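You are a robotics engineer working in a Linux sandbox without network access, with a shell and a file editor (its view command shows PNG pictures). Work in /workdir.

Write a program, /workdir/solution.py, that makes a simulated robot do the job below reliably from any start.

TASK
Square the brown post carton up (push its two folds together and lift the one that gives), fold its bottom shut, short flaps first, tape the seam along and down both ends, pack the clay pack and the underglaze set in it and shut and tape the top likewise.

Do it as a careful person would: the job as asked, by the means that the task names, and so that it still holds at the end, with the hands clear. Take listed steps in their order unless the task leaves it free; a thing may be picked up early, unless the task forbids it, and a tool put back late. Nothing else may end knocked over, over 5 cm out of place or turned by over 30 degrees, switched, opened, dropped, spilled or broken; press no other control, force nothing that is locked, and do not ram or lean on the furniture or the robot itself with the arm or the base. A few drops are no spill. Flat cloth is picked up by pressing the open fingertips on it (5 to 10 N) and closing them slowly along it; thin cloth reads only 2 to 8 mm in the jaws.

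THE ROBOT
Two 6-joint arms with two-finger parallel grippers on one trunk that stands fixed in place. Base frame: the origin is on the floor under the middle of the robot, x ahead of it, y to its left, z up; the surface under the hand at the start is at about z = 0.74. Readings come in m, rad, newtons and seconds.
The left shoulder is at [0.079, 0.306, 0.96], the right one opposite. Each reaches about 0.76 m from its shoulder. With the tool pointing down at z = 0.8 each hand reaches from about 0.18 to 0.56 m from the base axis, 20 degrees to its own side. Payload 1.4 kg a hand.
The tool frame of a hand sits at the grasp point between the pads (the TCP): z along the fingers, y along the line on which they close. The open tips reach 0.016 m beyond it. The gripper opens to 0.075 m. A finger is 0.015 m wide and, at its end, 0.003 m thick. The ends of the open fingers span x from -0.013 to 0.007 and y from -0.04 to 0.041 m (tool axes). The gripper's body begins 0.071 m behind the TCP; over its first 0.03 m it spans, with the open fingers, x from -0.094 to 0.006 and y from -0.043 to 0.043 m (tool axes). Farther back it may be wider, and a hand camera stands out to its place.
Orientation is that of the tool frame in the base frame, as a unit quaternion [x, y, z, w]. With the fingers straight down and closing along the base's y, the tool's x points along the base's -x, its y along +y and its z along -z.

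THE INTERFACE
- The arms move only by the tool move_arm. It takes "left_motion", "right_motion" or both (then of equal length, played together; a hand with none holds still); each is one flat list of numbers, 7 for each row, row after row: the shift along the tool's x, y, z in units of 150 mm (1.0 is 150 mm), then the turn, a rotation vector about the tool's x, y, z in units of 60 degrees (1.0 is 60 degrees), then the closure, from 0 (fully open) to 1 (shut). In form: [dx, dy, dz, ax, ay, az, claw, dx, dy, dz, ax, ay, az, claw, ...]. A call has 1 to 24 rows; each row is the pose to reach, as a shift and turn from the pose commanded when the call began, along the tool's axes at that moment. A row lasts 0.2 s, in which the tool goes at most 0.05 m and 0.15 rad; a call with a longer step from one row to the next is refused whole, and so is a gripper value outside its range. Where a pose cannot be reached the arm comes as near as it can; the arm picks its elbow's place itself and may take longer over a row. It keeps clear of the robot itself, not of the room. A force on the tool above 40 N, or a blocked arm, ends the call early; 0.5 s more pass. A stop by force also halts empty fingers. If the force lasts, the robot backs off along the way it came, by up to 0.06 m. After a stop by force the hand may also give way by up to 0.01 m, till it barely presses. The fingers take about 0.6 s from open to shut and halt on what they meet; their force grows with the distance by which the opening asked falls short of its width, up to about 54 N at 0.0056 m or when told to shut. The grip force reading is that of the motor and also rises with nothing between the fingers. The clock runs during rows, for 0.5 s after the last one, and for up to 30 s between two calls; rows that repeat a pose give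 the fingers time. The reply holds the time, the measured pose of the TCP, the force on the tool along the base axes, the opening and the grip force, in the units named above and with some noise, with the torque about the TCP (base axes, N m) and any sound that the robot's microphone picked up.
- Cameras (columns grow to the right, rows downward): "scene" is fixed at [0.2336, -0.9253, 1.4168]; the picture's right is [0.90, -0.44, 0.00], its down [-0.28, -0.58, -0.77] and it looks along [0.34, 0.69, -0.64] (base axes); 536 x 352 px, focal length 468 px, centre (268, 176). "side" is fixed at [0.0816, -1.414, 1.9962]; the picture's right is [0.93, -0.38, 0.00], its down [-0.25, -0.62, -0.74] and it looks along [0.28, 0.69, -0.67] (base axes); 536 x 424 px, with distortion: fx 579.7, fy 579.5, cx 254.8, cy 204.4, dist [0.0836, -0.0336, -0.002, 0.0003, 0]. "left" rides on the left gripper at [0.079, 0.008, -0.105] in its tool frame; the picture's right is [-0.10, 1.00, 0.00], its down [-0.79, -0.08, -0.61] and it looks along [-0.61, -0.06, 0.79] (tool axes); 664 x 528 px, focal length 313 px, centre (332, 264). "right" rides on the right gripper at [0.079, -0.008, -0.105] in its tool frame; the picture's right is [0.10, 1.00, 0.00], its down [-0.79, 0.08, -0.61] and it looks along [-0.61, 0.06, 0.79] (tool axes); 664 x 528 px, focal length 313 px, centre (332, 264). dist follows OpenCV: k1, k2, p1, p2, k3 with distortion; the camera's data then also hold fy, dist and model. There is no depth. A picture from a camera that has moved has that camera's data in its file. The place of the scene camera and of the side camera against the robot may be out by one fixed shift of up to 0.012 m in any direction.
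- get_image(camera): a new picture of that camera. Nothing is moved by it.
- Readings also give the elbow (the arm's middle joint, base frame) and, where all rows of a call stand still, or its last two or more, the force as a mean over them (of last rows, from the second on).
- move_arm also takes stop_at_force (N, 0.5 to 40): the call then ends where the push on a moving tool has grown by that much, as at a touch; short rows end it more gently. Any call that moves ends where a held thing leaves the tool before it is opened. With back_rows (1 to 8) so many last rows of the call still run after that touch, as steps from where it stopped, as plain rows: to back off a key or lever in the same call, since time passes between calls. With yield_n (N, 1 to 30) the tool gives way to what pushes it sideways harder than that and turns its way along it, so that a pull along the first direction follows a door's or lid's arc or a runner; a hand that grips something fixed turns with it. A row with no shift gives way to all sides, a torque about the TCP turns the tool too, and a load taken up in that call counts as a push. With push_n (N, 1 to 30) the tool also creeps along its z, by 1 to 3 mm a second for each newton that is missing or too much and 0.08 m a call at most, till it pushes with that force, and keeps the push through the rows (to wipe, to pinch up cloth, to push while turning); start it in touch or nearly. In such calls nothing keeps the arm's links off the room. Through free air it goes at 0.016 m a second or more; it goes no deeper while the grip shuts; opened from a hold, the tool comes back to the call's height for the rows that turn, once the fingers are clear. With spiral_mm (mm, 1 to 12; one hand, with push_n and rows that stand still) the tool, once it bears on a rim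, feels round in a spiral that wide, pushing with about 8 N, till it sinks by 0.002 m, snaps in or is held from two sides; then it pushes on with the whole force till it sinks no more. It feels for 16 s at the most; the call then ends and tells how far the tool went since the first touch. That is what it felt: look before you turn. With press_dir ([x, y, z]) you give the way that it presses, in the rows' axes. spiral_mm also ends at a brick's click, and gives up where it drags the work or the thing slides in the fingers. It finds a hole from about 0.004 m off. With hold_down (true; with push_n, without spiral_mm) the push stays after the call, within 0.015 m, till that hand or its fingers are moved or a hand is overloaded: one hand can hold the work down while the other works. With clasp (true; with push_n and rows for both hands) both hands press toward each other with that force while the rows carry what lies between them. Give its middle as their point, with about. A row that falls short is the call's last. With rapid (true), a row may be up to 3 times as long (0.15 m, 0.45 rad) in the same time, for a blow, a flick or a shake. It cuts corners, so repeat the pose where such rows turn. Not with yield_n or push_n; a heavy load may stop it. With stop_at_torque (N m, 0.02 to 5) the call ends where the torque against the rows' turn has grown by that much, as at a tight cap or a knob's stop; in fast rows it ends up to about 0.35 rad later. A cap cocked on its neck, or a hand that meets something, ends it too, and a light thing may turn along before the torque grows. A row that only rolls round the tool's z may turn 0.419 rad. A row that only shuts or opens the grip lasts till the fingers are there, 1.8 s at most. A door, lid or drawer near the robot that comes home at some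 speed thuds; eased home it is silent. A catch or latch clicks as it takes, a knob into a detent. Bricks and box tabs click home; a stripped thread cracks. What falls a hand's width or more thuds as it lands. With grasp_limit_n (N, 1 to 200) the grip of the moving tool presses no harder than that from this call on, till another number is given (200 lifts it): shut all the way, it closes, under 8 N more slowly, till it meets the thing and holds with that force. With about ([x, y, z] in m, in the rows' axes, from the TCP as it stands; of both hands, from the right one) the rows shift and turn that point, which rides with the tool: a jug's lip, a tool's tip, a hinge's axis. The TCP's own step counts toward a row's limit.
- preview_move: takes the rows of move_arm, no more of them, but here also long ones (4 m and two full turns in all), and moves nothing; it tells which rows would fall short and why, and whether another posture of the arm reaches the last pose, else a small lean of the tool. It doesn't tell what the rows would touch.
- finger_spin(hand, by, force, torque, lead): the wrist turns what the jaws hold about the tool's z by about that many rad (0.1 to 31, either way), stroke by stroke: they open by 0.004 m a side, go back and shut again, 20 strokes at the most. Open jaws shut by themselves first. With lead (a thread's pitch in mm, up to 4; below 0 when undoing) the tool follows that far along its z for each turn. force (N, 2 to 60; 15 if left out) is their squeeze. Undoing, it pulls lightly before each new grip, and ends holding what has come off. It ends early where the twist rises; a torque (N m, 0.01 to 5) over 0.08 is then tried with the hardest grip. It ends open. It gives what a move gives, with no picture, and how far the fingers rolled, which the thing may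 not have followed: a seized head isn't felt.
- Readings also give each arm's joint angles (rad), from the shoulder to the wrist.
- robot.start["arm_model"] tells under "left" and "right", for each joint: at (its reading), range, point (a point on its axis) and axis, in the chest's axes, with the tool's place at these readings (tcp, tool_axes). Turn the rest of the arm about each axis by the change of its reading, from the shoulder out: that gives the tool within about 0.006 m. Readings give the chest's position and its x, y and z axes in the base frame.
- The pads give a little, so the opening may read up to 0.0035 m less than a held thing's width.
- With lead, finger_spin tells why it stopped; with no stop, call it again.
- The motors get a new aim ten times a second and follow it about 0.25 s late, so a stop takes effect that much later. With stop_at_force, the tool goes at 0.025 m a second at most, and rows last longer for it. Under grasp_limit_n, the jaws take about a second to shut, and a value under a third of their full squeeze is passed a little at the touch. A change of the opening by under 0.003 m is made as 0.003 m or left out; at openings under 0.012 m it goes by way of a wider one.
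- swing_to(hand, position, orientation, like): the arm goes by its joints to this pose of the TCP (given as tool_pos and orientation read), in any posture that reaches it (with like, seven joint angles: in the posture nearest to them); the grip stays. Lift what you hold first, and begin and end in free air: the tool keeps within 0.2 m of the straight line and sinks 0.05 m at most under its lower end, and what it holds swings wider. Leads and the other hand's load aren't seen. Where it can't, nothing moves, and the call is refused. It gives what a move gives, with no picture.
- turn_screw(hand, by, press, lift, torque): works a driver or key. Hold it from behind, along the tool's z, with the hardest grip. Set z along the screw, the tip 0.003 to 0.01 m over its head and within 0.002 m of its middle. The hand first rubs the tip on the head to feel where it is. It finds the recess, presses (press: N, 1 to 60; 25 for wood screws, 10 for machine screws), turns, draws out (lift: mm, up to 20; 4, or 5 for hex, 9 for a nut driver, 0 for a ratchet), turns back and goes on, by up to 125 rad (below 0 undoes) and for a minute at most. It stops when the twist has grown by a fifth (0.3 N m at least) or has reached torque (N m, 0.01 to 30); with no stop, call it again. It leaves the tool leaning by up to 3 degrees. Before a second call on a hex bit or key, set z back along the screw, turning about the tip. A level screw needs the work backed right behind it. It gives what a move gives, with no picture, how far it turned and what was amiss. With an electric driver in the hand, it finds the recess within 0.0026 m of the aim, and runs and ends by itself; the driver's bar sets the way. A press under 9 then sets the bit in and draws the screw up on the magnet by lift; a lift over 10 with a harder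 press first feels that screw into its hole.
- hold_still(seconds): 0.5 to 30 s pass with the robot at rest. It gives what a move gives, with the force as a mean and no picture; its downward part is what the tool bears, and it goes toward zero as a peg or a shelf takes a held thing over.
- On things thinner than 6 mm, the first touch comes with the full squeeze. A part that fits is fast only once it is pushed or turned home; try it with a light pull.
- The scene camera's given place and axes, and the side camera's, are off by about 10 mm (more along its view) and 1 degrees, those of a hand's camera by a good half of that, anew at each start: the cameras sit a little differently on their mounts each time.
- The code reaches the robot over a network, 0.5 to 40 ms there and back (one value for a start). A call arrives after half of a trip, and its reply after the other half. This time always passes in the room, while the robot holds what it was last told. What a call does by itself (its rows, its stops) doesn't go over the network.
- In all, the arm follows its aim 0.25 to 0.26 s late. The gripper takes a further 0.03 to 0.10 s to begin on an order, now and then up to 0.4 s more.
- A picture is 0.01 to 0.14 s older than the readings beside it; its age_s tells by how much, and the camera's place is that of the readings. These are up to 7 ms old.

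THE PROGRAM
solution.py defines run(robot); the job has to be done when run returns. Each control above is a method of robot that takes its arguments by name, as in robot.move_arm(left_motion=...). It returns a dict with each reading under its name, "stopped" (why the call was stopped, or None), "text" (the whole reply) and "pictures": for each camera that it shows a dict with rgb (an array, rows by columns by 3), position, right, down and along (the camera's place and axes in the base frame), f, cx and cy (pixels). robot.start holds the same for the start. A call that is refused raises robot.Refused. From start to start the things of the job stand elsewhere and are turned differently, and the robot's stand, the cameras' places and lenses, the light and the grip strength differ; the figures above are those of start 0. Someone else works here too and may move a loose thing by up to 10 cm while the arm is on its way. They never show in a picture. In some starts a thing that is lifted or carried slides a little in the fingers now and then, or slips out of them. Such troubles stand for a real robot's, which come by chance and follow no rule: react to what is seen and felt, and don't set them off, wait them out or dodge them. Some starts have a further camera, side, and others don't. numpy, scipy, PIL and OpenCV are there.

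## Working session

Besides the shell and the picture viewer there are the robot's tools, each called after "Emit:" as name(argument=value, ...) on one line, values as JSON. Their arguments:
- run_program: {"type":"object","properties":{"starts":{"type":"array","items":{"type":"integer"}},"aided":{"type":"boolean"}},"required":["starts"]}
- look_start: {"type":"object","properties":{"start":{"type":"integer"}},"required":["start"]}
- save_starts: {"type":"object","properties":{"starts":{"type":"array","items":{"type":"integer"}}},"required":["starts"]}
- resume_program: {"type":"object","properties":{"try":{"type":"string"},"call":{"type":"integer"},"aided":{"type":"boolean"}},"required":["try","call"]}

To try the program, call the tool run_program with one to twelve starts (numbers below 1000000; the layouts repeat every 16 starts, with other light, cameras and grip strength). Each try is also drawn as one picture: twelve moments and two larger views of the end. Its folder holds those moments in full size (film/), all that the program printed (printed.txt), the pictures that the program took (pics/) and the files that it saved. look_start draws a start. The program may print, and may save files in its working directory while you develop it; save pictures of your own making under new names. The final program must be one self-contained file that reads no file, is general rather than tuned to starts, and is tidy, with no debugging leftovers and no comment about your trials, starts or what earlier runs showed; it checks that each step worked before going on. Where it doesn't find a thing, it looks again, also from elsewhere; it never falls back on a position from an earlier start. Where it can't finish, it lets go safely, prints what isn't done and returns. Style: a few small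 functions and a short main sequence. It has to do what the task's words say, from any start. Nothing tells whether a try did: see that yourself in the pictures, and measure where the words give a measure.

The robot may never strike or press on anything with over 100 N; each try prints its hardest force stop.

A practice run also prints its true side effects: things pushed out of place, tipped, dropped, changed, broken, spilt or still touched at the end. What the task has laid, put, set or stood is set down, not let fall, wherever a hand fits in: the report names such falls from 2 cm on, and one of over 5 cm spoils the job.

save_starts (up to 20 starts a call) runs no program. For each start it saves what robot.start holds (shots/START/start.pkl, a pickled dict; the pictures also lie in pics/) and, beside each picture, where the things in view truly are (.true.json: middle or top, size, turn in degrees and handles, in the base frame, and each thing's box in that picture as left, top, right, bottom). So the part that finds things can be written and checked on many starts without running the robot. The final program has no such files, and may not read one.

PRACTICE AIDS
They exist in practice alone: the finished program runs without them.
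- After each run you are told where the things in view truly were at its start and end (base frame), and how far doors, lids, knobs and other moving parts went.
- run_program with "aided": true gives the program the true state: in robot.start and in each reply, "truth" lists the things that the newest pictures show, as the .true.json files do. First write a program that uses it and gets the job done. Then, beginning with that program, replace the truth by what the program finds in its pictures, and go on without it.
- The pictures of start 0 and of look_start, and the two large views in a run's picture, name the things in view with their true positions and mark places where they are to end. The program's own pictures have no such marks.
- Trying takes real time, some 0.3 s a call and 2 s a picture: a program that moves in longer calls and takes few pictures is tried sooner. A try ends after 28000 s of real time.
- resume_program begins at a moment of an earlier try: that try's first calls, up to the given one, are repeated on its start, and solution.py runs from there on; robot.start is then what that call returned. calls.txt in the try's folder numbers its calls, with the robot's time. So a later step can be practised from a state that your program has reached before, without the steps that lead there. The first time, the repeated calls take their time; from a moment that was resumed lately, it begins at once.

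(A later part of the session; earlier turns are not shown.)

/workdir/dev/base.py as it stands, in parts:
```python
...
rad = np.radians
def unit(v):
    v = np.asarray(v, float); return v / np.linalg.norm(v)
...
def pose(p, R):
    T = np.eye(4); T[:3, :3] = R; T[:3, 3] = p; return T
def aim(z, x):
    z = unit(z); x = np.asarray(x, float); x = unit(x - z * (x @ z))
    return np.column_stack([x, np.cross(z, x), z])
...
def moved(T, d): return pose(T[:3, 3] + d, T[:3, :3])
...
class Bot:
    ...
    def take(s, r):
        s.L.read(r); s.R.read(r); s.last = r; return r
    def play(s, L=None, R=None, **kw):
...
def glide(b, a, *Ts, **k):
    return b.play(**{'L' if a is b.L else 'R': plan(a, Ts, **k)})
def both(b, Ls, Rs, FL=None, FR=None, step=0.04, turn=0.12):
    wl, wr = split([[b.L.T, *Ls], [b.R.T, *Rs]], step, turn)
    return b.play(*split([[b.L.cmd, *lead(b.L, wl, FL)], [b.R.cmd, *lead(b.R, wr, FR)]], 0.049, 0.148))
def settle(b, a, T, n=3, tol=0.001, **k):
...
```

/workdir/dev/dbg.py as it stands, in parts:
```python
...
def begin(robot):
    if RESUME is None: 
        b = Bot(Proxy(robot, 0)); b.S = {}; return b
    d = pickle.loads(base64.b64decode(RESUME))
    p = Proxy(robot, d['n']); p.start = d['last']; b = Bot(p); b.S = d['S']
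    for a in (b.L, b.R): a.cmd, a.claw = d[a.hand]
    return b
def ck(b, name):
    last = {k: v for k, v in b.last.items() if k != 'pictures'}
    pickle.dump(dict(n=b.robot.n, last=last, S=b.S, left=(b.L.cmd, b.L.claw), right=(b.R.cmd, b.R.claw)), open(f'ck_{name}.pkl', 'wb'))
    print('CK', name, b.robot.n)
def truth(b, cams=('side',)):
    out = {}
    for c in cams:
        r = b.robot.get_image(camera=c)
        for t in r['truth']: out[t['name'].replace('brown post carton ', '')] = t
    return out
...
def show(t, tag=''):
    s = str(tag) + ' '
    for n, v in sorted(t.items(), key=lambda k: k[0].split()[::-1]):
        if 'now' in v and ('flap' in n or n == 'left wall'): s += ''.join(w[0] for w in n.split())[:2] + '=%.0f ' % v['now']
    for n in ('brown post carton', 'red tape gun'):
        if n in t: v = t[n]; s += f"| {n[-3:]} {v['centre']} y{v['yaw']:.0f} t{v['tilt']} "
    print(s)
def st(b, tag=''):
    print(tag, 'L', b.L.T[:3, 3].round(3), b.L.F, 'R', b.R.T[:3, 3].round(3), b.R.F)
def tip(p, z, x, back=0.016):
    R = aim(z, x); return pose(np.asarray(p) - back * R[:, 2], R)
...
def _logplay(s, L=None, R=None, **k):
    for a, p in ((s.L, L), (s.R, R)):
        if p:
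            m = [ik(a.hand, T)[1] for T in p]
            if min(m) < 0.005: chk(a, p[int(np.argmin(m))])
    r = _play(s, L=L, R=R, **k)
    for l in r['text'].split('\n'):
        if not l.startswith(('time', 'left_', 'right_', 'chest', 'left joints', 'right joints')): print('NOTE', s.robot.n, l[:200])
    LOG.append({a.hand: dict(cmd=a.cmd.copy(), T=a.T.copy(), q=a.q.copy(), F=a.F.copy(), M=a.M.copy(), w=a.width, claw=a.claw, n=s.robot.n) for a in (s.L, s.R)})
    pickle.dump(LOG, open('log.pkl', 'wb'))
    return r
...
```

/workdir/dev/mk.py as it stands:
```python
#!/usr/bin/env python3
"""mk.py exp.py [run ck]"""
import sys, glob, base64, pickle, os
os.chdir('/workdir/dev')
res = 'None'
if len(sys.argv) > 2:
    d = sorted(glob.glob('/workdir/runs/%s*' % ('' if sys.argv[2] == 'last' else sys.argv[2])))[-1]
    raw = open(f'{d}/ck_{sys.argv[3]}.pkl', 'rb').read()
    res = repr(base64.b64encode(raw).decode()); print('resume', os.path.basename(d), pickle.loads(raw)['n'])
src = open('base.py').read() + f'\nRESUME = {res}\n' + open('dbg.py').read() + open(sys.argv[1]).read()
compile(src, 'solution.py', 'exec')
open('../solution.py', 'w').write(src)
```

Emit:
resume_program(try="019_start4", call=24, aided=true)

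```text
start 4: the program ran to its end; ended at 103 s after 43 calls; force stops 0; side effects: post gun is still touched; picture: runs/021_start4/film.png
truly, at the start (base frame, m): brown post carton middle [0.503, -0.067, 0.742], turned -91.0 degrees; clay pack middle [0.441, 0.291, 0.757], turned -136.0 degrees; brown post carton inside top [0.459, -0.066, 0.818], turned -91.0 degrees; underglaze set middle [0.432, 0.163, 0.758], turned 16.0 degrees; red tape gun middle [0.511, -0.511, 0.769], turned 27.0 degrees; brown post carton left bottom flap middle [0.419, -0.03, 0.748], turned to 0.0 degrees (shut 90.0, open 0.0); brown post carton front bottom flap middle [0.415, -0.065, 0.742], turned to 0.0 degrees (shut 90.0, open 0.0); brown post carton left wall middle [0.504, -0.032, 0.748], turned to 2.0 degrees (shut 90.0, open 0.0); brown post carton right bottom flap middle [0.414, -0.25, 0.744], turned to -0.0 degrees (shut 90.0, open 0.0); brown post carton back bottom flap middle [0.411, -0.215, 0.751], turned to 0.0 degrees (shut 90.0, open 0.0); brown post carton right wall middle [0.499, -0.252, 0.744], turned to 2.0 degrees (shut 90.0, open 0.0); brown post carton left top flap middle [0.589, -0.034, 0.748], turned to 0.0 degrees (shut 90.0, open 0.0); brown post carton back wall middle [0.5, -0.217, 0.751], turned to 178.0 degrees (shut 90.0, open 0.0); brown post carton front top flap middle [0.592, -0.069, 0.742], turned to 0.0 degrees (shut 90.0, open 0.0); cloths class drawer middle [0.434, -0.892, 1.005], slid to 0.0 (shut 0.0, open 0.176); kidneys class drawer middle [0.434, -0.892, 0.897], slid to 0.0 (shut 0.0, open 0.176)
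truly, at the end (base frame, m): clay pack middle [0.441, 0.291, 0.757], turned -136.0 degrees; brown post carton inside top [0.459, -0.066, 0.818], turned -91.0 degrees; underglaze set middle [0.432, 0.163, 0.758], turned 16.0 degrees; red tape gun middle [0.508, -0.243, 0.942], turned -93.0 degrees; brown post carton back wall middle [0.5, -0.217, 0.751], turned to 178.0 degrees (shut 90.0, open 0.0); brown post carton right wall middle [0.499, -0.252, 0.744], turned to 2.0 degrees (shut 90.0, open 0.0); brown post carton back top flap middle [0.589, -0.219, 0.751], turned to 0.0 degrees (shut 90.0, open 0.0); brown post carton back bottom flap middle [0.411, -0.215, 0.751], turned to 0.0 degrees (shut 90.0, open 0.0); brown post carton left wall middle [0.504, -0.032, 0.748], turned to 2.0 degrees (shut 90.0, open 0.0); brown post carton left top flap middle [0.589, -0.034, 0.748], turned to -0.0 degrees (shut 90.0, open 0.0); brown post carton right bottom flap middle [0.414, -0.25, 0.744], turned to 0.0 degrees (shut 90.0, open 0.0); brown post carton left bottom flap middle [0.419, -0.03, 0.748], turned to -0.0 degrees (shut 90.0, open 0.0); brown post carton front top flap middle [0.592, -0.069, 0.742], turned to 0.0 degrees (shut 90.0, open 0.0); brown post carton front bottom flap middle [0.415, -0.065, 0.742], turned to 0.0 degrees (shut 90.0, open 0.0); mould leaflet middle [0.811, 0.185, 0.873], turned 90.0 degrees; carton leaflet middle [0.826, -0.261, 0.873], turned -86.0 degrees
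truly, parts that move: brown post carton left bottom flap turns from 90 (shut) to 0 (open) degrees: 0 at the start, 0 to 0 on the way, -0 at the end; brown post carton front bottom flap turns from 90 (shut) to 0 (open) degrees: 0 at the start, 0 to 0 on the way, 0 at the end; brown post carton left wall turns from 90 (shut) to 0 (open) degrees: 2 at the start, 2 to 2 on the way, 2 at the end; brown post carton right bottom flap turns from 90 (shut) to 0 (open) degrees: -0 at the start, -0 to -0 on the way, 0 at the end; brown post carton back bottom flap turns from 90 (shut) to 0 (open) degrees: 0 at the start, 0 to 0 on the way, 0 at the end; brown post carton right wall turns from 90 (shut) to 0 (open) degrees: 2 at the start, 2 to 2 on the way, 2 at the end; brown post carton left top flap turns from 90 (shut) to 0 (open) degrees: 0 at the start, 0 to 0 on the way, -0 at the end; brown post carton back wall turns from 90 (shut) to 0 (open) degrees: 178 at the start, 178 to 178 on the way, 178 at the end
STOPPED stopped in row 4 (right hand): the arm was blocked; the commanded pose is now the measured one
NOTE 27 stops so far: 1
NOTE 27 stopped in row 4 (right hand): the arm was blocked; the commanded pose is now the measured one
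STOPPED stopped in row 10 (right hand): the arm was blocked; the commanded pose is now the measured one
NOTE 29 stops so far: 2
NOTE 29 stopped in row 10 (right hand): the arm was blocked; the commanded pose is now the measured one
30 18 [ 0.499  -0.2533  0.7598] [-0.5  0.1 -0.2] [-0.1 -0.6  1. ] [-0.2   0.   -0.02]
NOTE 30 stops so far: 2
   up [ 0.9 -0.3 -5.3]
 bb=0 fb=0 lb=-0 rb=0 bt=0 ft=0 lt=-0 lw=2 | gun [0.504, -0.186, 0.939] y-71 t90 
NOTE 32 stops so far: 2
NOTE 33 stops so far: 2
NOTE 35 stops so far: 2
0 12 [ 0.5218 -0.2255  0.7603] [ 1.6 -0.5  8.5] [ 3.6 -1.3  8.9] [0.   0.04 0.06]
NOTE 36 stops so far: 2
   up [-1.7 -0.2 -6.3]
 bb=0 fb=0 lb=-0 rb=0 bt=0 ft=0 lt=-0 lw=2 | gun [0.523, -0.26, 0.931] y105 t90 
NOTE 38 stops so far: 2
NOTE 39 stops so far: 2
NOTE 41 stops so far: 2
-20 12 [ 0.5269 -0.2219  0.7589] [ 0.7 -0.2  7.9] [ 2.  -3.3  9.6] [0.85 0.52 0.12]
NOTE 42 stops so far: 2
   up [-0.5  1.  -6. ]
 bb=0 fb=0 lb=-0 rb=0 bt=0 ft=0 lt=-0 lw=2 | gun [0.536, -0.303, 0.906] y108 t90 
NOTE 44 stops so far: 2
NOTE 45 stops so far: 2
NOTE 47 stops so far: 2
-38 12 [ 0.5617 -0.2601  0.7574] [-1.3  0.3  7.7] [ 0.3 -6.7 11.4] [0.96 0.7  0.39]
NOTE 48 stops so far: 2
   up [ 2.7 -1.7 -6.7]
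 bb=0 fb=0 lb=-0 rb=0 bt=0 ft=0 lt=-0 lw=2 | gun [0.535, -0.34, 0.871] y121 t83 
NOTE 50 stops so far: 2
NOTE 51 stops so far: 2
NOTE 53 stops so far: 2
60 12 [ 0.4935 -0.2192  0.7455] [-1.2 -1.2  8.8] [-1.1 -2.9  6.7] [-1.41 -0.22  0.07]
NOTE 54 stops so far: 2
   up [ 0.8  0.3 -6.7]
 bb=0 fb=0 lb=-0 rb=0 bt=0 ft=0 lt=-0 lw=2 | gun [0.476, -0.117, 0.913] y-83 t83 
NOTE 56 stops so far: 2
NOTE 57 stops so far: 2
NOTE 59 stops so far: 2
85 12 [ 0.5001 -0.232   0.739 ] [-0.4 -0.5  7.5] [ 0.  -1.9  7.5] [-1.66 -0.3   0.05]
NOTE 60 stops so far: 2
   up [ 0.9  1.4 -7.2]
 bb=0 fb=0 lb=-0 rb=0 bt=0 ft=0 lt=-0 lw=2 | gun [0.469, -0.092, 0.859] y-80 t88 
NOTE 62 stops so far: 2
NOTE 63 stops so far: 2
NOTE 65 stops so far: 2
30 12 [ 0.5242 -0.2511  0.7533] [-1.4 -1.9 10.4] [-1.1  1.1  8.1] [-0.61 -0.02  0.01]
NOTE 66 stops so far: 2
   up [ 0.5  1.1 -6. ]
 bb=0 fb=0 lb=-0 rb=0 bt=0 ft=0 lt=-0 lw=2 | gun [0.508, -0.243, 0.942] y-93 t80
```

```bash
cd /workdir; python3 dev/mon.py last scene@-7: 4 2.2 110,90,320,260
```

```text
/workdir/runs/021_start4 7 (748, 1848, 3)
```

View /workdir/v/a.png

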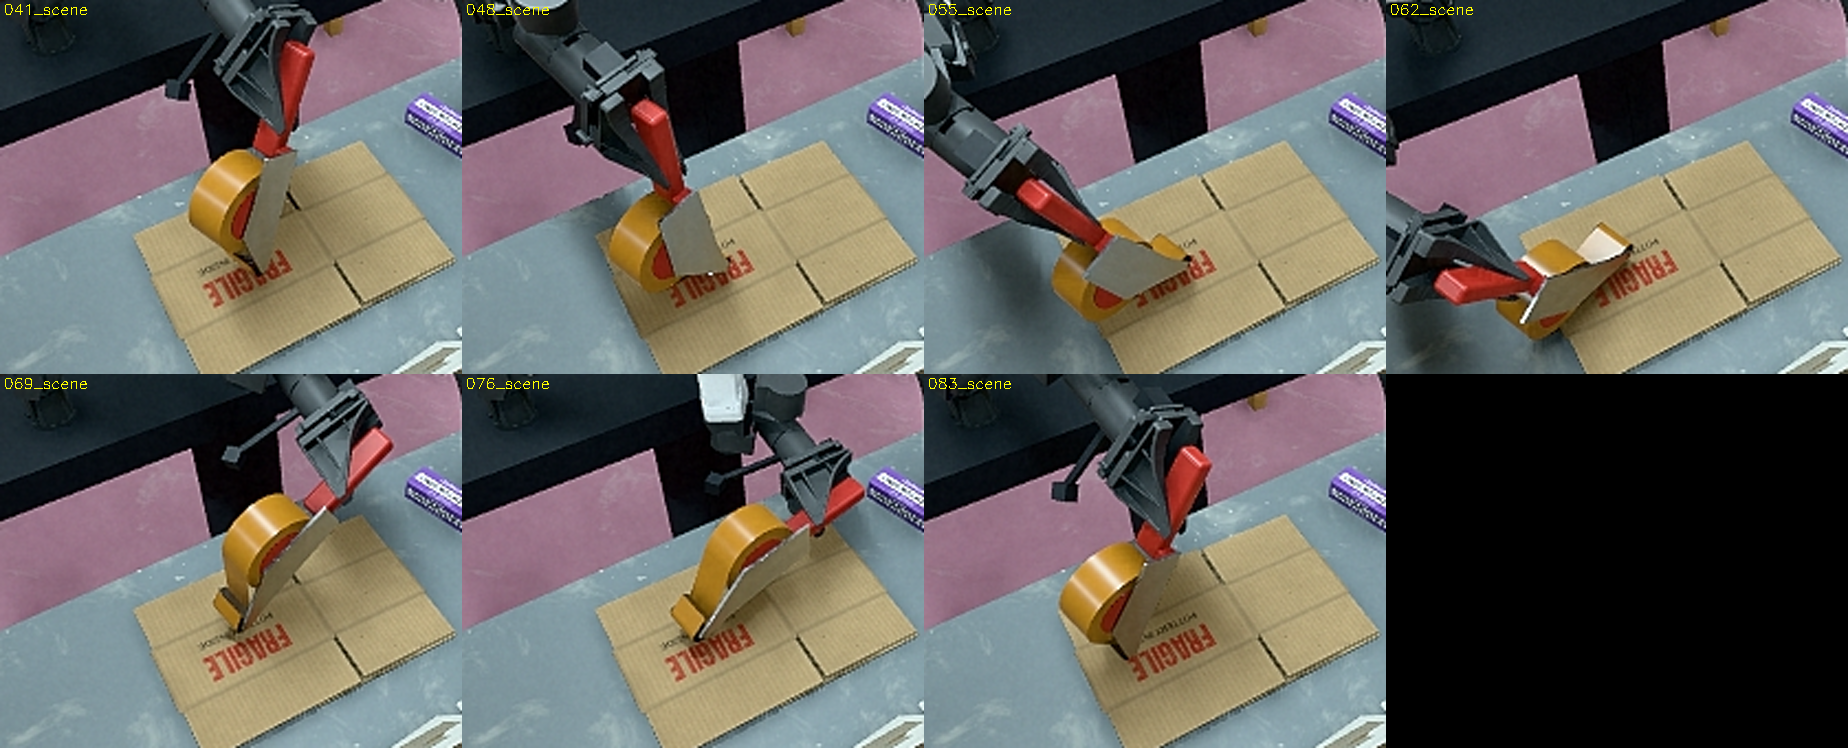

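```bash
cd /workdir/dev; sed -i "s/('time', 'left_'/('time', 'stops so', 'stopped in', 'left_'/" dbg.py; cat >> dbg.py <<'E'
def box(t):
    """centre, right direction and top of a standing carton from the truth"""
    w = {k: np.array(t[k]['centre']) for k in ('left wall', 'right wall', 'back wall', 'brown post carton') if k in t}
    c = (w['left wall'] + w['right wall']) / 2
    return c, unit((w['right wall'] - w['left wall']) * [1, 1, 0])
E
cat > f1.py <<'E'
def pinch(p, u, phi, gam=0.0):
    v = np.cross(Z, u); d = np.cos(phi) * v - np.sin(phi) * Z
    return pose(p, aim(np.cos(gam) * d - np.sin(gam) * u, u))
def run(robot):
    b = begin(robot); R, L = b.R, b.L
    u = -Y; R.load = (0.11, np.array([0, 0, 0.1]))
    glide(b, R, pinch([0.43, -0.06, 1.0], u, rad(88)), pinch([0.50, -0.08, 1.0], u, rad(80)), pinch([0.51, -0.08, 0.977], u, rad(80)), step=0.01); show(truth(b, ['scene']))
    R.load = None
    R.claw = 0.5; b.play(R=[R.cmd] * 5); glide(b, R, moved(R.T, 0.06 * Z - 0.02 * X), pinch([0.4, -0.3, 1.04], u, rad(60)))
    t = truth(b, ['scene', 'side']); show(t); c, u = box(t); print(c, u)
    b.S.update(c=c, u=u); ck(b, 'up')
    L.claw = R.claw = 1.0; v = np.cross(Z, u)
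    def P(sg, th):
        th = rad(th); i = -sg * u; p = np.r_[c[:2], 0.914 + 0.008] + sg * 0.11 * u + 0.055 * (np.sin(th) * i + np.cos(th) * Z) + 0.008 * (np.sin(th) * Z - np.cos(th) * i)
        el = rad(40) + th * 0.15
        return tip(p, np.cos(el) * i - np.sin(el) * Z + 0.25 * v, -Z)
    def sweep(a, z): both(b, [P(-1, t) for t in np.linspace(a, z, 12)], [P(1, t) for t in np.linspace(a, z, 12)], step=0.015)
    both(b, [moved(P(-1, -30), 0.06 * Y + 0.03 * Z), P(-1, -30)], [moved(P(1, -30), -0.06 * Y + 0.03 * Z), P(1, -30)]); st(b); show(truth(b, ['scene']))
    th = -30
    for top, wait in ((45, 0), (95, 0), (135, 0), (160, 0), (160, 20)):
        sweep(th, top); st(b, top)
        if wait: b.take(b.robot.hold_still(seconds=wait))
        show(truth(b, ['scene'])); th = max(-10, top - 110)
        sweep(top, th); show(truth(b, ['scene']), 'released')
    b.take(b.robot.hold_still(seconds=20)); show(truth(b, ['scene', 'side']), '20 s')
    ck(b, 'short')
E
python3 mk.py f1.py 018 held
```

```text
resume 018_start4 103
```

Emit:
resume_program(try="018_start4", call=103, aided=true)

```text
start 4: the program ran to its end; ended at 265 s after 32 calls; force stops 0; side effects: post carton front bottom is still touched; picture: runs/022_start4/film.png
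truly, at the start (base frame, m): brown post carton middle [0.503, -0.067, 0.742], turned -91.0 degrees; clay pack middle [0.441, 0.291, 0.757], turned -136.0 degrees; brown post carton inside top [0.459, -0.066, 0.818], turned -91.0 degrees; underglaze set middle [0.432, 0.163, 0.758], turned 16.0 degrees; red tape gun middle [0.511, -0.511, 0.769], turned 27.0 degrees; brown post carton left bottom flap middle [0.419, -0.03, 0.748], turned to 0.0 degrees (shut 90.0, open 0.0); brown post carton front bottom flap middle [0.415, -0.065, 0.742], turned to 0.0 degrees (shut 90.0, open 0.0); brown post carton left wall middle [0.504, -0.032, 0.748], turned to 2.0 degrees (shut 90.0, open 0.0); brown post carton right bottom flap middle [0.414, -0.25, 0.744], turned to -0.0 degrees (shut 90.0, open 0.0); brown post carton back bottom flap middle [0.411, -0.215, 0.751], turned to 0.0 degrees (shut 90.0, open 0.0); brown post carton right wall middle [0.499, -0.252, 0.744], turned to 2.0 degrees (shut 90.0, open 0.0); brown post carton left top flap middle [0.589, -0.034, 0.748], turned to 0.0 degrees (shut 90.0, open 0.0); brown post carton back wall middle [0.5, -0.217, 0.751], turned to 178.0 degrees (shut 90.0, open 0.0); brown post carton front top flap middle [0.592, -0.069, 0.742], turned to 0.0 degrees (shut 90.0, open 0.0); cloths class drawer middle [0.434, -0.892, 1.005], slid to 0.0 (shut 0.0, open 0.176); kidneys class drawer middle [0.434, -0.892, 0.897], slid to 0.0 (shut 0.0, open 0.176)
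truly, at the end (base frame, m): brown post carton middle [0.423, -0.14, 0.868], turned 17.0 degrees; clay pack middle [0.441, 0.291, 0.757], turned -136.0 degrees; brown post carton inside top [0.4, -0.066, 0.912], turned 17.0 degrees; underglaze set middle [0.432, 0.164, 0.758], turned 16.0 degrees; brown post carton front bottom flap middle [0.422, -0.138, 0.957], turned to 1.6 degrees (shut 90.0, open 0.0); brown post carton back bottom flap middle [0.475, 0.004, 0.955], turned to 1.4 degrees (shut 90.0, open 0.0); brown post carton back wall middle [0.475, 0.003, 0.866], turned to 128.1 degrees (shut 90.0, open 0.0); brown post carton left bottom flap middle [0.341, -0.099, 0.952], turned to -1.2 degrees (shut 90.0, open 0.0); brown post carton right bottom flap middle [0.556, -0.036, 0.952], turned to -1.2 degrees (shut 90.0, open 0.0); brown post carton left wall middle [0.342, -0.1, 0.867], turned to 51.9 degrees (shut 90.0, open 0.0); brown post carton right wall middle [0.556, -0.036, 0.867], turned to 51.9 degrees (shut 90.0, open 0.0); brown post carton front top flap middle [0.423, -0.142, 0.78], turned to -0.5 degrees (shut 90.0, open 0.0); brown post carton back top flap middle [0.475, 0.002, 0.778], turned to 0.1 degrees (shut 90.0, open 0.0); brown post carton left top flap middle [0.342, -0.102, 0.782], turned to -0.0 degrees (shut 90.0, open 0.0); brown post carton right top flap middle [0.556, -0.038, 0.783], turned to 0.0 degrees (shut 90.0, open 0.0); carton leaflet middle [0.826, -0.261, 0.873], turned -86.0 degrees
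truly, parts that move: brown post carton left bottom flap turns from 90 (shut) to 0 (open) degrees: 0 at the start, -2.8 to 4.8 on the way, -1.2 at the end; brown post carton front bottom flap turns from 90 (shut) to 0 (open) degrees: 0 at the start, -2.7 to 5.3 on the way, 1.6 at the end; brown post carton left wall turns from 90 (shut) to 0 (open) degrees: 2 at the start, 2 to 92.5 on the way, 51.9 at the end; brown post carton right bottom flap turns from 90 (shut) to 0 (open) degrees: -0 at the start, -2.3 to 4.8 on the way, -1.2 at the end; brown post carton back bottom flap turns from 90 (shut) to 0 (open) degrees: 0 at the start, -13.7 to 7.7 on the way, 1.4 at the end; brown post carton right wall turns from 90 (shut) to 0 (open) degrees: 2 at the start, 2 to 92.5 on the way, 51.9 at the end; brown post carton left top flap turns from 90 (shut) to 0 (open) degrees: 0 at the start, 0 to 0 on the way, -0 at the end; brown post carton back wall turns from 90 (shut) to 0 (open) degrees: 178 at the start, 87.5 to 178 on the way, 128.1 at the end
 bb=8 fb=0 lb=1 rb=-0 bt=0 ft=2 lt=-0 rt=0 lw=75 | ton [0.382, -0.045, 0.869] y-87 t83 
 bb=1 fb=0 lb=1 rb=-0 bt=0 ft=1 lt=-0 rt=0 lw=75 | ton [0.378, -0.04, 0.866] y-90 t90 | gun [0.511, -0.511, 0.769] y27 t0 
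[ 0.4525 -0.0595  0.866 ] [-0.0045 -1.      0.    ]
CK up 109
 L [0.449 0.098 0.973] [0.8 1.  1.4] R [ 0.448 -0.217  0.973] [ 2.8 -2.1  0.7]
 bb=1 fb=0 lb=1 rb=-0 bt=0 ft=1 lt=-0 rt=0 lw=75 | ton [0.378, -0.04, 0.866] y-90 t90 | gun [0.511, -0.511, 0.769] y27 t0 
45 L [0.45  0.033 0.976] [-1.2  2.  -0.3] R [ 0.449 -0.15   0.976] [-3.1 -1.7 -1.1]
 bb=-2 fb=-2 lb=5 rb=5 bt=0 ft=1 lt=-0 rt=0 lw=44 | ton [0.384, -0.048, 0.866] y-56 t90 | gun [0.511, -0.511, 0.769] y27 t0 
released bb=-1 fb=-1 lb=1 rb=1 bt=0 ft=1 lt=-0 rt=0 lw=67 | ton [0.387, -0.099, 0.866] y-55 t90 | gun [0.511, -0.511, 0.769] y27 t0 
95 L [0.453 0.008 0.944] [-1.2  1.9  0.4] R [ 0.471 -0.113  0.982] [-2.9 -2.7  9.8]
 bb=-1 fb=-3 lb=4 rb=0 bt=1 ft=-4 lt=-0 rt=0 lw=19 | ton [0.392, -0.031, 0.866] y-40 t90 
released bb=-0 fb=-1 lb=1 rb=1 bt=1 ft=-0 lt=-0 rt=0 lw=58 | ton [0.382, -0.047, 0.866] y-37 t87 | gun [0.511, -0.511, 0.769] y27 t0 
135 L [0.458 0.013 0.92 ] [-1.3  2.5  4.2] R [ 0.453 -0.131  0.917] [-1.7 -2.2  5.2]
 bb=5 fb=5 lb=-3 rb=-2 bt=-0 ft=-1 lt=-0 rt=0 lw=32 | ton [0.38, -0.088, 0.866] y-13 t90 
released bb=2 fb=2 lb=-1 rb=-1 bt=-0 ft=-0 lt=-0 rt=0 lw=52 | ton [0.375, -0.097, 0.866] y-9 t90 | gun [0.511, -0.511, 0.769] y27 t0 
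160 L [0.457 0.026 0.903] [0.2 1.7 3.9] R [ 0.456 -0.146  0.901] [-1.  -0.7  6.2]
 bb=4 fb=4 lb=-2 rb=-2 bt=-0 ft=-1 lt=-0 rt=0 lw=30 | ton [0.372, -0.101, 0.866] y0 t90 | gun [0.511, -0.511, 0.769] y27 t0 
released bb=2 fb=2 lb=-1 rb=-1 bt=-0 ft=-0 lt=-0 rt=0 lw=53 | ton [0.366, -0.112, 0.866] y-8 t90 
160 L [0.458 0.026 0.904] [-0.5  1.9  3.7] R [ 0.457 -0.145  0.902] [-3.6 -2.8  5.5]
 bb=4 fb=5 lb=-2 rb=-2 bt=0 ft=-1 lt=-0 rt=0 lw=30 | ton [0.362, -0.105, 0.866] y2 t90 | gun [0.511, -0.511, 0.769] y27 t0 
released bb=1 fb=2 lb=-1 rb=-1 bt=0 ft=-1 lt=-0 rt=0 lw=52 | ton [0.422, -0.14, 0.868] y17 t91 
20 s bb=1 fb=2 lb=-1 rb=-1 bt=0 ft=-0 lt=-0 rt=0 lw=52 | ton [0.423, -0.14, 0.868] y17 t91 
CK short 135
```

```bash
cd /workdir; python3 dev/mon.py last scene@-12: 6 1.3 170,20,410,260
```

```text
/workdir/runs/022_start4 12 (624, 1872, 3)
```

View /workdir/v/a.png

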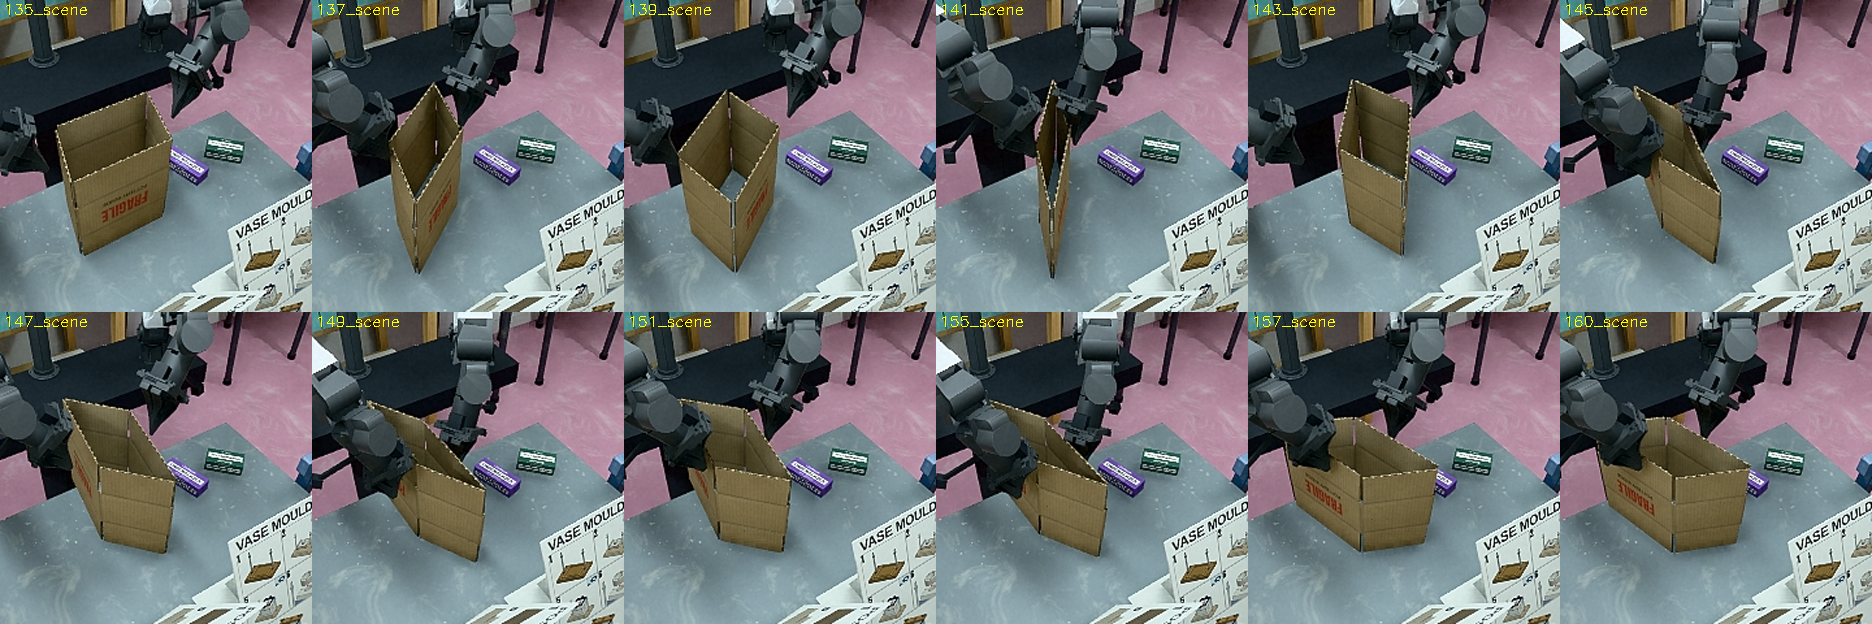

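```bash
cd /workdir/dev; cat > f2.py <<'E'
def pinch(p, u, phi, gam=0.0):
    v = np.cross(Z, u); d = np.cos(phi) * v - np.sin(phi) * Z
    return pose(p, aim(np.cos(gam) * d - np.sin(gam) * u, u))
def run(robot):
    b = begin(robot); R, L = b.R, b.L
    u = -Y; R.load = (0.11, np.array([0, 0, 0.1]))
    glide(b, R, pinch([0.43, -0.06, 1.0], u, rad(88)), pinch([0.50, -0.08, 1.0], u, rad(84), rad(25)), pinch([0.50, -0.08, 0.98], u, rad(84), rad(25)), step=0.01)
    R.load = None; H = R.T.copy(); glide(b, R, moved(H, -0.004 * Z), F=-3 * Z)
    t = truth(b, ['scene', 'side']); show(t); c, u = box(t); print(c, u)
    b.S.update(c=c, u=u); ck(b, 'up')
    L.claw = 1.0; v = np.cross(Z, u)
    def P(sg, th):
        th = rad(th); i = -sg * u; p = np.r_[c[:2], 0.914 + 0.008] + sg * 0.11 * u + 0.055 * (np.sin(th) * i + np.cos(th) * Z) + 0.008 * (np.sin(th) * Z - np.cos(th) * i)
        el = rad(40) + th * 0.15
        return tip(p, np.cos(el) * i - np.sin(el) * Z + 0.25 * v, -Z)
    def sweep(a, z): glide(b, L, *[P(-1, t) for t in np.linspace(a, z, 12)], step=0.015)
    glide(b, L, moved(P(-1, -30), 0.06 * Y + 0.03 * Z), P(-1, -30)); st(b)
    th = -30
    for top, wait in ((45, 0), (95, 0), (135, 0), (160, 0), (160, 20)):
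        sweep(th, top); st(b, top)
        if wait: b.take(b.robot.hold_still(seconds=wait))
        show(truth(b, ['scene'])); th = max(-10, top - 110)
        sweep(top, th); show(truth(b, ['scene']), 'released')
    b.take(b.robot.hold_still(seconds=20)); show(truth(b, ['scene', 'side']), '20 s')
    ck(b, 'short')
E
python3 mk.py f2.py 018 held
```

```text
resume 018_start4 103
```

Emit:
resume_program(try="018_start4", call=103, aided=true)

```text
start 4: the program ran to its end; ended at 261 s after 29 calls; force stops 0; side effects: post carton back bottom is still touched; picture: runs/023_start4/film.png
truly, at the start (base frame, m): brown post carton middle [0.503, -0.067, 0.742], turned -91.0 degrees; clay pack middle [0.441, 0.291, 0.757], turned -136.0 degrees; brown post carton inside top [0.459, -0.066, 0.818], turned -91.0 degrees; underglaze set middle [0.432, 0.163, 0.758], turned 16.0 degrees; red tape gun middle [0.511, -0.511, 0.769], turned 27.0 degrees; brown post carton left bottom flap middle [0.419, -0.03, 0.748], turned to 0.0 degrees (shut 90.0, open 0.0); brown post carton front bottom flap middle [0.415, -0.065, 0.742], turned to 0.0 degrees (shut 90.0, open 0.0); brown post carton left wall middle [0.504, -0.032, 0.748], turned to 2.0 degrees (shut 90.0, open 0.0); brown post carton right bottom flap middle [0.414, -0.25, 0.744], turned to -0.0 degrees (shut 90.0, open 0.0); brown post carton back bottom flap middle [0.411, -0.215, 0.751], turned to 0.0 degrees (shut 90.0, open 0.0); brown post carton right wall middle [0.499, -0.252, 0.744], turned to 2.0 degrees (shut 90.0, open 0.0); brown post carton left top flap middle [0.589, -0.034, 0.748], turned to 0.0 degrees (shut 90.0, open 0.0); brown post carton back wall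 middle [0.5, -0.217, 0.751], turned to 178.0 degrees (shut 90.0, open 0.0); brown post carton front top flap middle [0.592, -0.069, 0.742], turned to 0.0 degrees (shut 90.0, open 0.0); cloths class drawer middle [0.434, -0.892, 1.005], slid to 0.0 (shut 0.0, open 0.176); kidneys class drawer middle [0.434, -0.892, 0.897], slid to 0.0 (shut 0.0, open 0.176)
truly, at the end (base frame, m): brown post carton middle [0.363, -0.086, 0.896], turned -85.0 degrees; clay pack middle [0.441, 0.291, 0.757], turned -136.0 degrees; brown post carton inside top [0.442, -0.094, 0.936], turned -85.0 degrees; underglaze set middle [0.432, 0.164, 0.758], turned 16.0 degrees; brown post carton back bottom flap middle [0.513, -0.095, 0.979], turned to 11.1 degrees (shut 90.0, open 0.0); brown post carton left wall middle [0.43, 0.029, 0.936], turned to 93.1 degrees (shut 90.0, open 0.0); brown post carton left bottom flap middle [0.434, -0.001, 1.015], turned to 1.5 degrees (shut 90.0, open 0.0); brown post carton back wall middle [0.515, -0.063, 0.896], turned to 86.9 degrees (shut 90.0, open 0.0); brown post carton left top flap middle [0.425, 0.059, 0.856], turned to 0.0 degrees (shut 90.0, open 0.0); brown post carton right bottom flap middle [0.453, -0.209, 0.936], turned to -0.0 degrees (shut 90.0, open 0.0); brown post carton front bottom flap middle [0.368, -0.117, 0.979], turned to 0.1 degrees (shut 90.0, open 0.0); brown post carton right wall middle [0.449, -0.179, 0.856], turned to 93.1 degrees (shut 90.0, open 0.0); brown post carton back top flap middle [0.512, -0.032, 0.813], turned to -2.2 degrees (shut 90.0, open 0.0); brown post carton front top flap middle [0.359, -0.055, 0.813], turned to 0.8 degrees (shut 90.0, open 0.0); brown post carton right top flap middle [0.444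, -0.149, 0.777], turned to 0.0 degrees (shut 90.0, open 0.0); carton leaflet middle [0.826, -0.261, 0.873], turned -86.0 degrees
truly, parts that move: brown post carton left bottom flap turns from 90 (shut) to 0 (open) degrees: 0 at the start, 0 to 2 on the way, 1.5 at the end; brown post carton front bottom flap turns from 90 (shut) to 0 (open) degrees: 0 at the start, 0 to 0.1 on the way, 0.1 at the end; brown post carton left wall turns from 90 (shut) to 0 (open) degrees: 2 at the start, 2 to 93.3 on the way, 93.1 at the end; brown post carton right bottom flap turns from 90 (shut) to 0 (open) degrees: -0 at the start, -0 to -0 on the way, -0 at the end; brown post carton back bottom flap turns from 90 (shut) to 0 (open) degrees: 0 at the start, 0 to 11.2 on the way, 11.1 at the end; brown post carton right wall turns from 90 (shut) to 0 (open) degrees: 2 at the start, 2 to 93.3 on the way, 93.1 at the end; brown post carton left top flap turns from 90 (shut) to 0 (open) degrees: 0 at the start, 0 to 0 on the way, 0 at the end; brown post carton back wall turns from 90 (shut) to 0 (open) degrees: 178 at the start, 86.7 to 178 on the way, 86.9 at the end
 bb=4 fb=0 lb=1 rb=-0 bt=0 ft=1 lt=-0 rt=0 lw=79 | ton [0.357, -0.022, 0.899] y-85 t86 
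[ 0.433  -0.03    0.8995] [ 0.0888 -0.9961 -0.    ]
CK up 107
 L [0.413 0.125 0.974] [-0.3  0.8  1.3] R [ 0.501 -0.083  0.992] [2.7 1.  5.3]
45 L [0.425 0.065 0.984] [-3.9  5.2  2. ] R [ 0.505 -0.084  0.992] [ 3.  -0.6  3.6]
 bb=5 fb=0 lb=1 rb=-0 bt=0 ft=1 lt=-0 rt=0 lw=82 | ton [0.36, -0.032, 0.9] y-85 t87 
released bb=5 fb=0 lb=1 rb=-0 bt=0 ft=1 lt=-0 rt=0 lw=82 | ton [0.36, -0.032, 0.9] y-85 t87 
95 L [0.43  0.056 0.937] [-1.7  6.8  1.5] R [ 0.511 -0.096  0.992] [-0.2 -2.6  3.3]
 bb=11 fb=0 lb=1 rb=-0 bt=-2 ft=1 lt=-0 rt=0 lw=91 | ton [0.365, -0.075, 0.898] y-85 t91 
released bb=11 fb=0 lb=1 rb=-0 bt=-2 ft=1 lt=-0 rt=0 lw=91 | ton [0.364, -0.075, 0.898] y-85 t90 
135 L [0.433 0.059 0.92 ] [-1.9  7.9  7. ] R [ 0.511 -0.098  0.992] [ 0.9 -2.3  2.7]
 bb=11 fb=0 lb=2 rb=-0 bt=-2 ft=1 lt=0 rt=0 lw=92 | ton [0.365, -0.08, 0.897] y-85 t91 
released bb=11 fb=0 lb=2 rb=-0 bt=-2 ft=1 lt=0 rt=0 lw=92 | ton [0.365, -0.081, 0.897] y-85 t91 
160 L [0.43  0.062 0.909] [-1.6  3.7  6.6] R [ 0.511 -0.099  0.992] [ 0.9 -2.6  2.8]
 bb=11 fb=0 lb=2 rb=-0 bt=-2 ft=1 lt=0 rt=0 lw=92 | ton [0.365, -0.082, 0.897] y-86 t91 
released bb=11 fb=0 lb=2 rb=-0 bt=-2 ft=1 lt=0 rt=0 lw=93 | ton [0.364, -0.085, 0.897] y-85 t91 
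160 L [0.43  0.06  0.907] [-5.3  7.3  5.2] R [ 0.51  -0.1    0.992] [ 1.7 -3.1  2.1]
 bb=11 fb=0 lb=2 rb=-0 bt=-2 ft=1 lt=0 rt=0 lw=93 | ton [0.365, -0.085, 0.896] y-86 t91 
released bb=11 fb=0 lb=2 rb=-0 bt=-2 ft=1 lt=0 rt=0 lw=93 | ton [0.364, -0.087, 0.896] y-85 t91 
20 s bb=11 fb=0 lb=2 rb=-0 bt=-2 ft=1 lt=0 rt=0 lw=93 | ton [0.363, -0.086, 0.896] y-85 t91 
CK short 132
```

```bash
cd /workdir; python3 dev/mon.py last scene@-12: 6 1.3 170,20,410,260
```

```text
/workdir/runs/023_start4 12 (624, 1872, 3)
```

View /workdir/v/a.png

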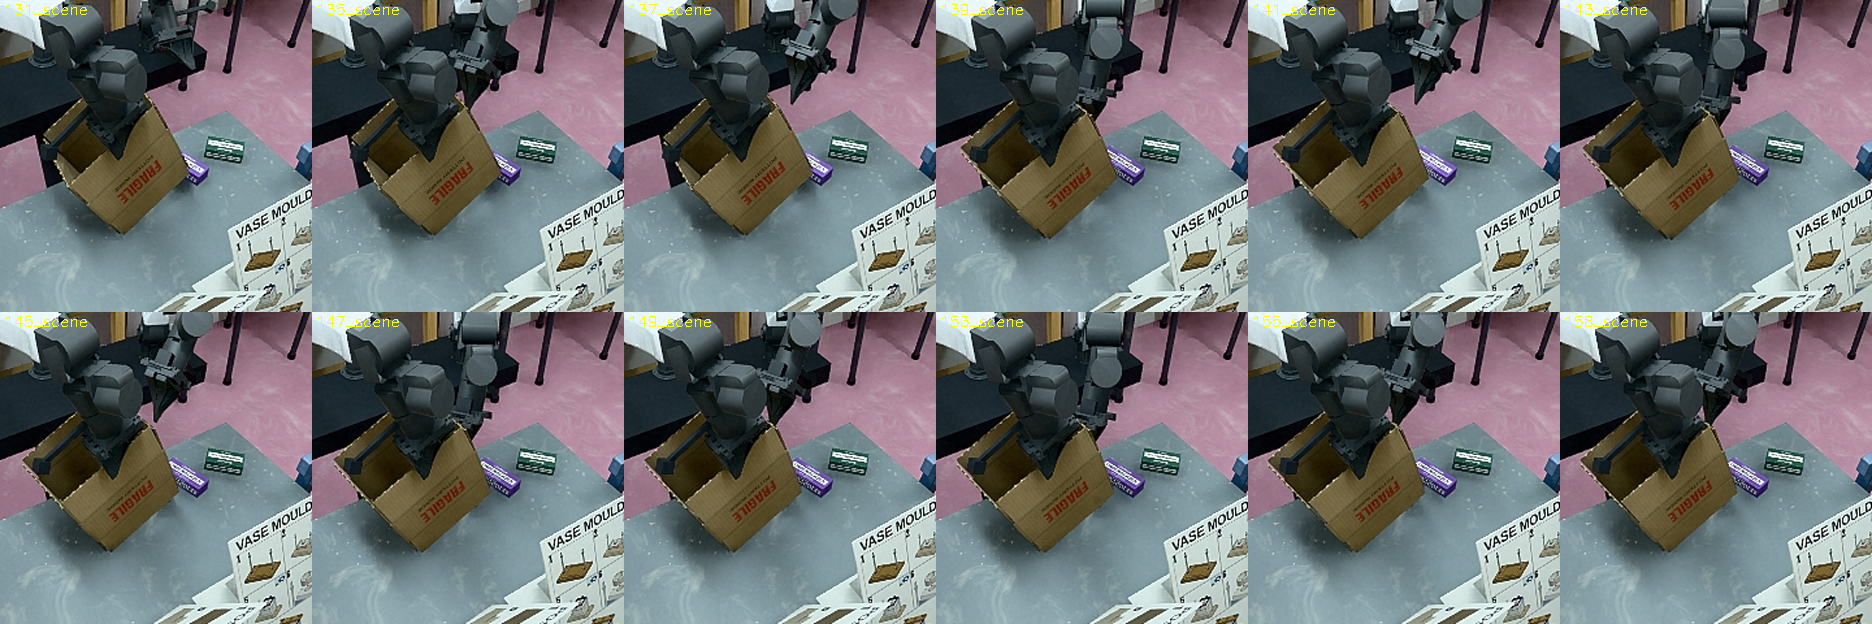

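```bash
cd /workdir/dev; cat > f2.py <<'E'
def pinch(p, u, phi, gam=rad(25)):
    v = np.cross(Z, u); d = np.cos(phi) * v - np.sin(phi) * Z
    return pose(p, aim(np.cos(gam) * d - np.sin(gam) * u, u))
def run(robot):
    b = begin(robot); R, L = b.R, b.L
    u = unit([0.017, -1, 0]); v = np.cross(Z, u); p = np.array([0.412, -0.02, 0.897])
    R.claw = 0.0
    G = pinch(p, u, rad(8))
    glide(b, L, moved(L.T, 0.1 * Z - 0.03 * X), moved(L.T, 0.13 * Z + 0.35 * Y))
    glide(b, R, moved(R.T, 0.06 * Z - 0.1 * X), pinch(p - 0.07 * v - 0.2 * Y + 0.02 * Z, u, rad(30)), moved(G, -0.06 * v))
    settle(b, R, G)
    R.claw = 1.0; b.play(R=[R.cmd] * 5)
    R.load = (0.11, np.array([0, 0, 0.1]))
    p1 = np.array([0.49, -0.085, 1.0])
    glide(b, R, *[pinch(p + (p1 - p) * np.array([s * s, s, np.sin(s * np.pi / 2)]), u, rad(8 + 76 * s)) for s in np.linspace(0.1, 1, 10)], step=0.015, turn=0.07)
    glide(b, R, pinch(p1 + [0.01, 0, -0.02], u, rad(84)), step=0.005); show(truth(b, ['scene']))
    R.load = None; H = R.T.copy(); glide(b, R, moved(H, -0.004 * Z), F=-3 * Z)
    t = truth(b, ['scene', 'side']); show(t); c, u = box(t); print(c, u)
    b.S.update(c=c, u=u); ck(b, 'up')
    L.claw = 1.0; v = np.cross(Z, u)
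    def P(sg, th):
        th = rad(th); i = -sg * u; p = np.r_[c[:2], 0.914 + 0.008] + sg * 0.11 * u + 0.055 * (np.sin(th) * i + np.cos(th) * Z) + 0.008 * (np.sin(th) * Z - np.cos(th) * i)
        el = rad(40) + th * 0.15
        return tip(p, np.cos(el) * i - np.sin(el) * Z + 0.25 * v, -Z)
    def sweep(a, z): glide(b, L, *[P(-1, t) for t in np.linspace(a, z, 12)], step=0.015)
    glide(b, L, moved(P(-1, -30), 0.06 * Y + 0.03 * Z), P(-1, -30)); st(b)
    th = -30
    for top, wait in ((45, 0), (95, 0), (135, 0), (160, 0), (160, 20)):
        sweep(th, top); st(b, top)
        if wait: b.take(b.robot.hold_still(seconds=wait))
        show(truth(b, ['scene'])); th = max(-10, top - 110)
        sweep(top, th); show(truth(b, ['scene']), 'released')
    b.take(b.robot.hold_still(seconds=20)); show(truth(b, ['scene', 'side']), '20 s')
    ck(b, 'short')
E
python3 mk.py f2.py 013 d
```

```text
resume 013_start4 84
```

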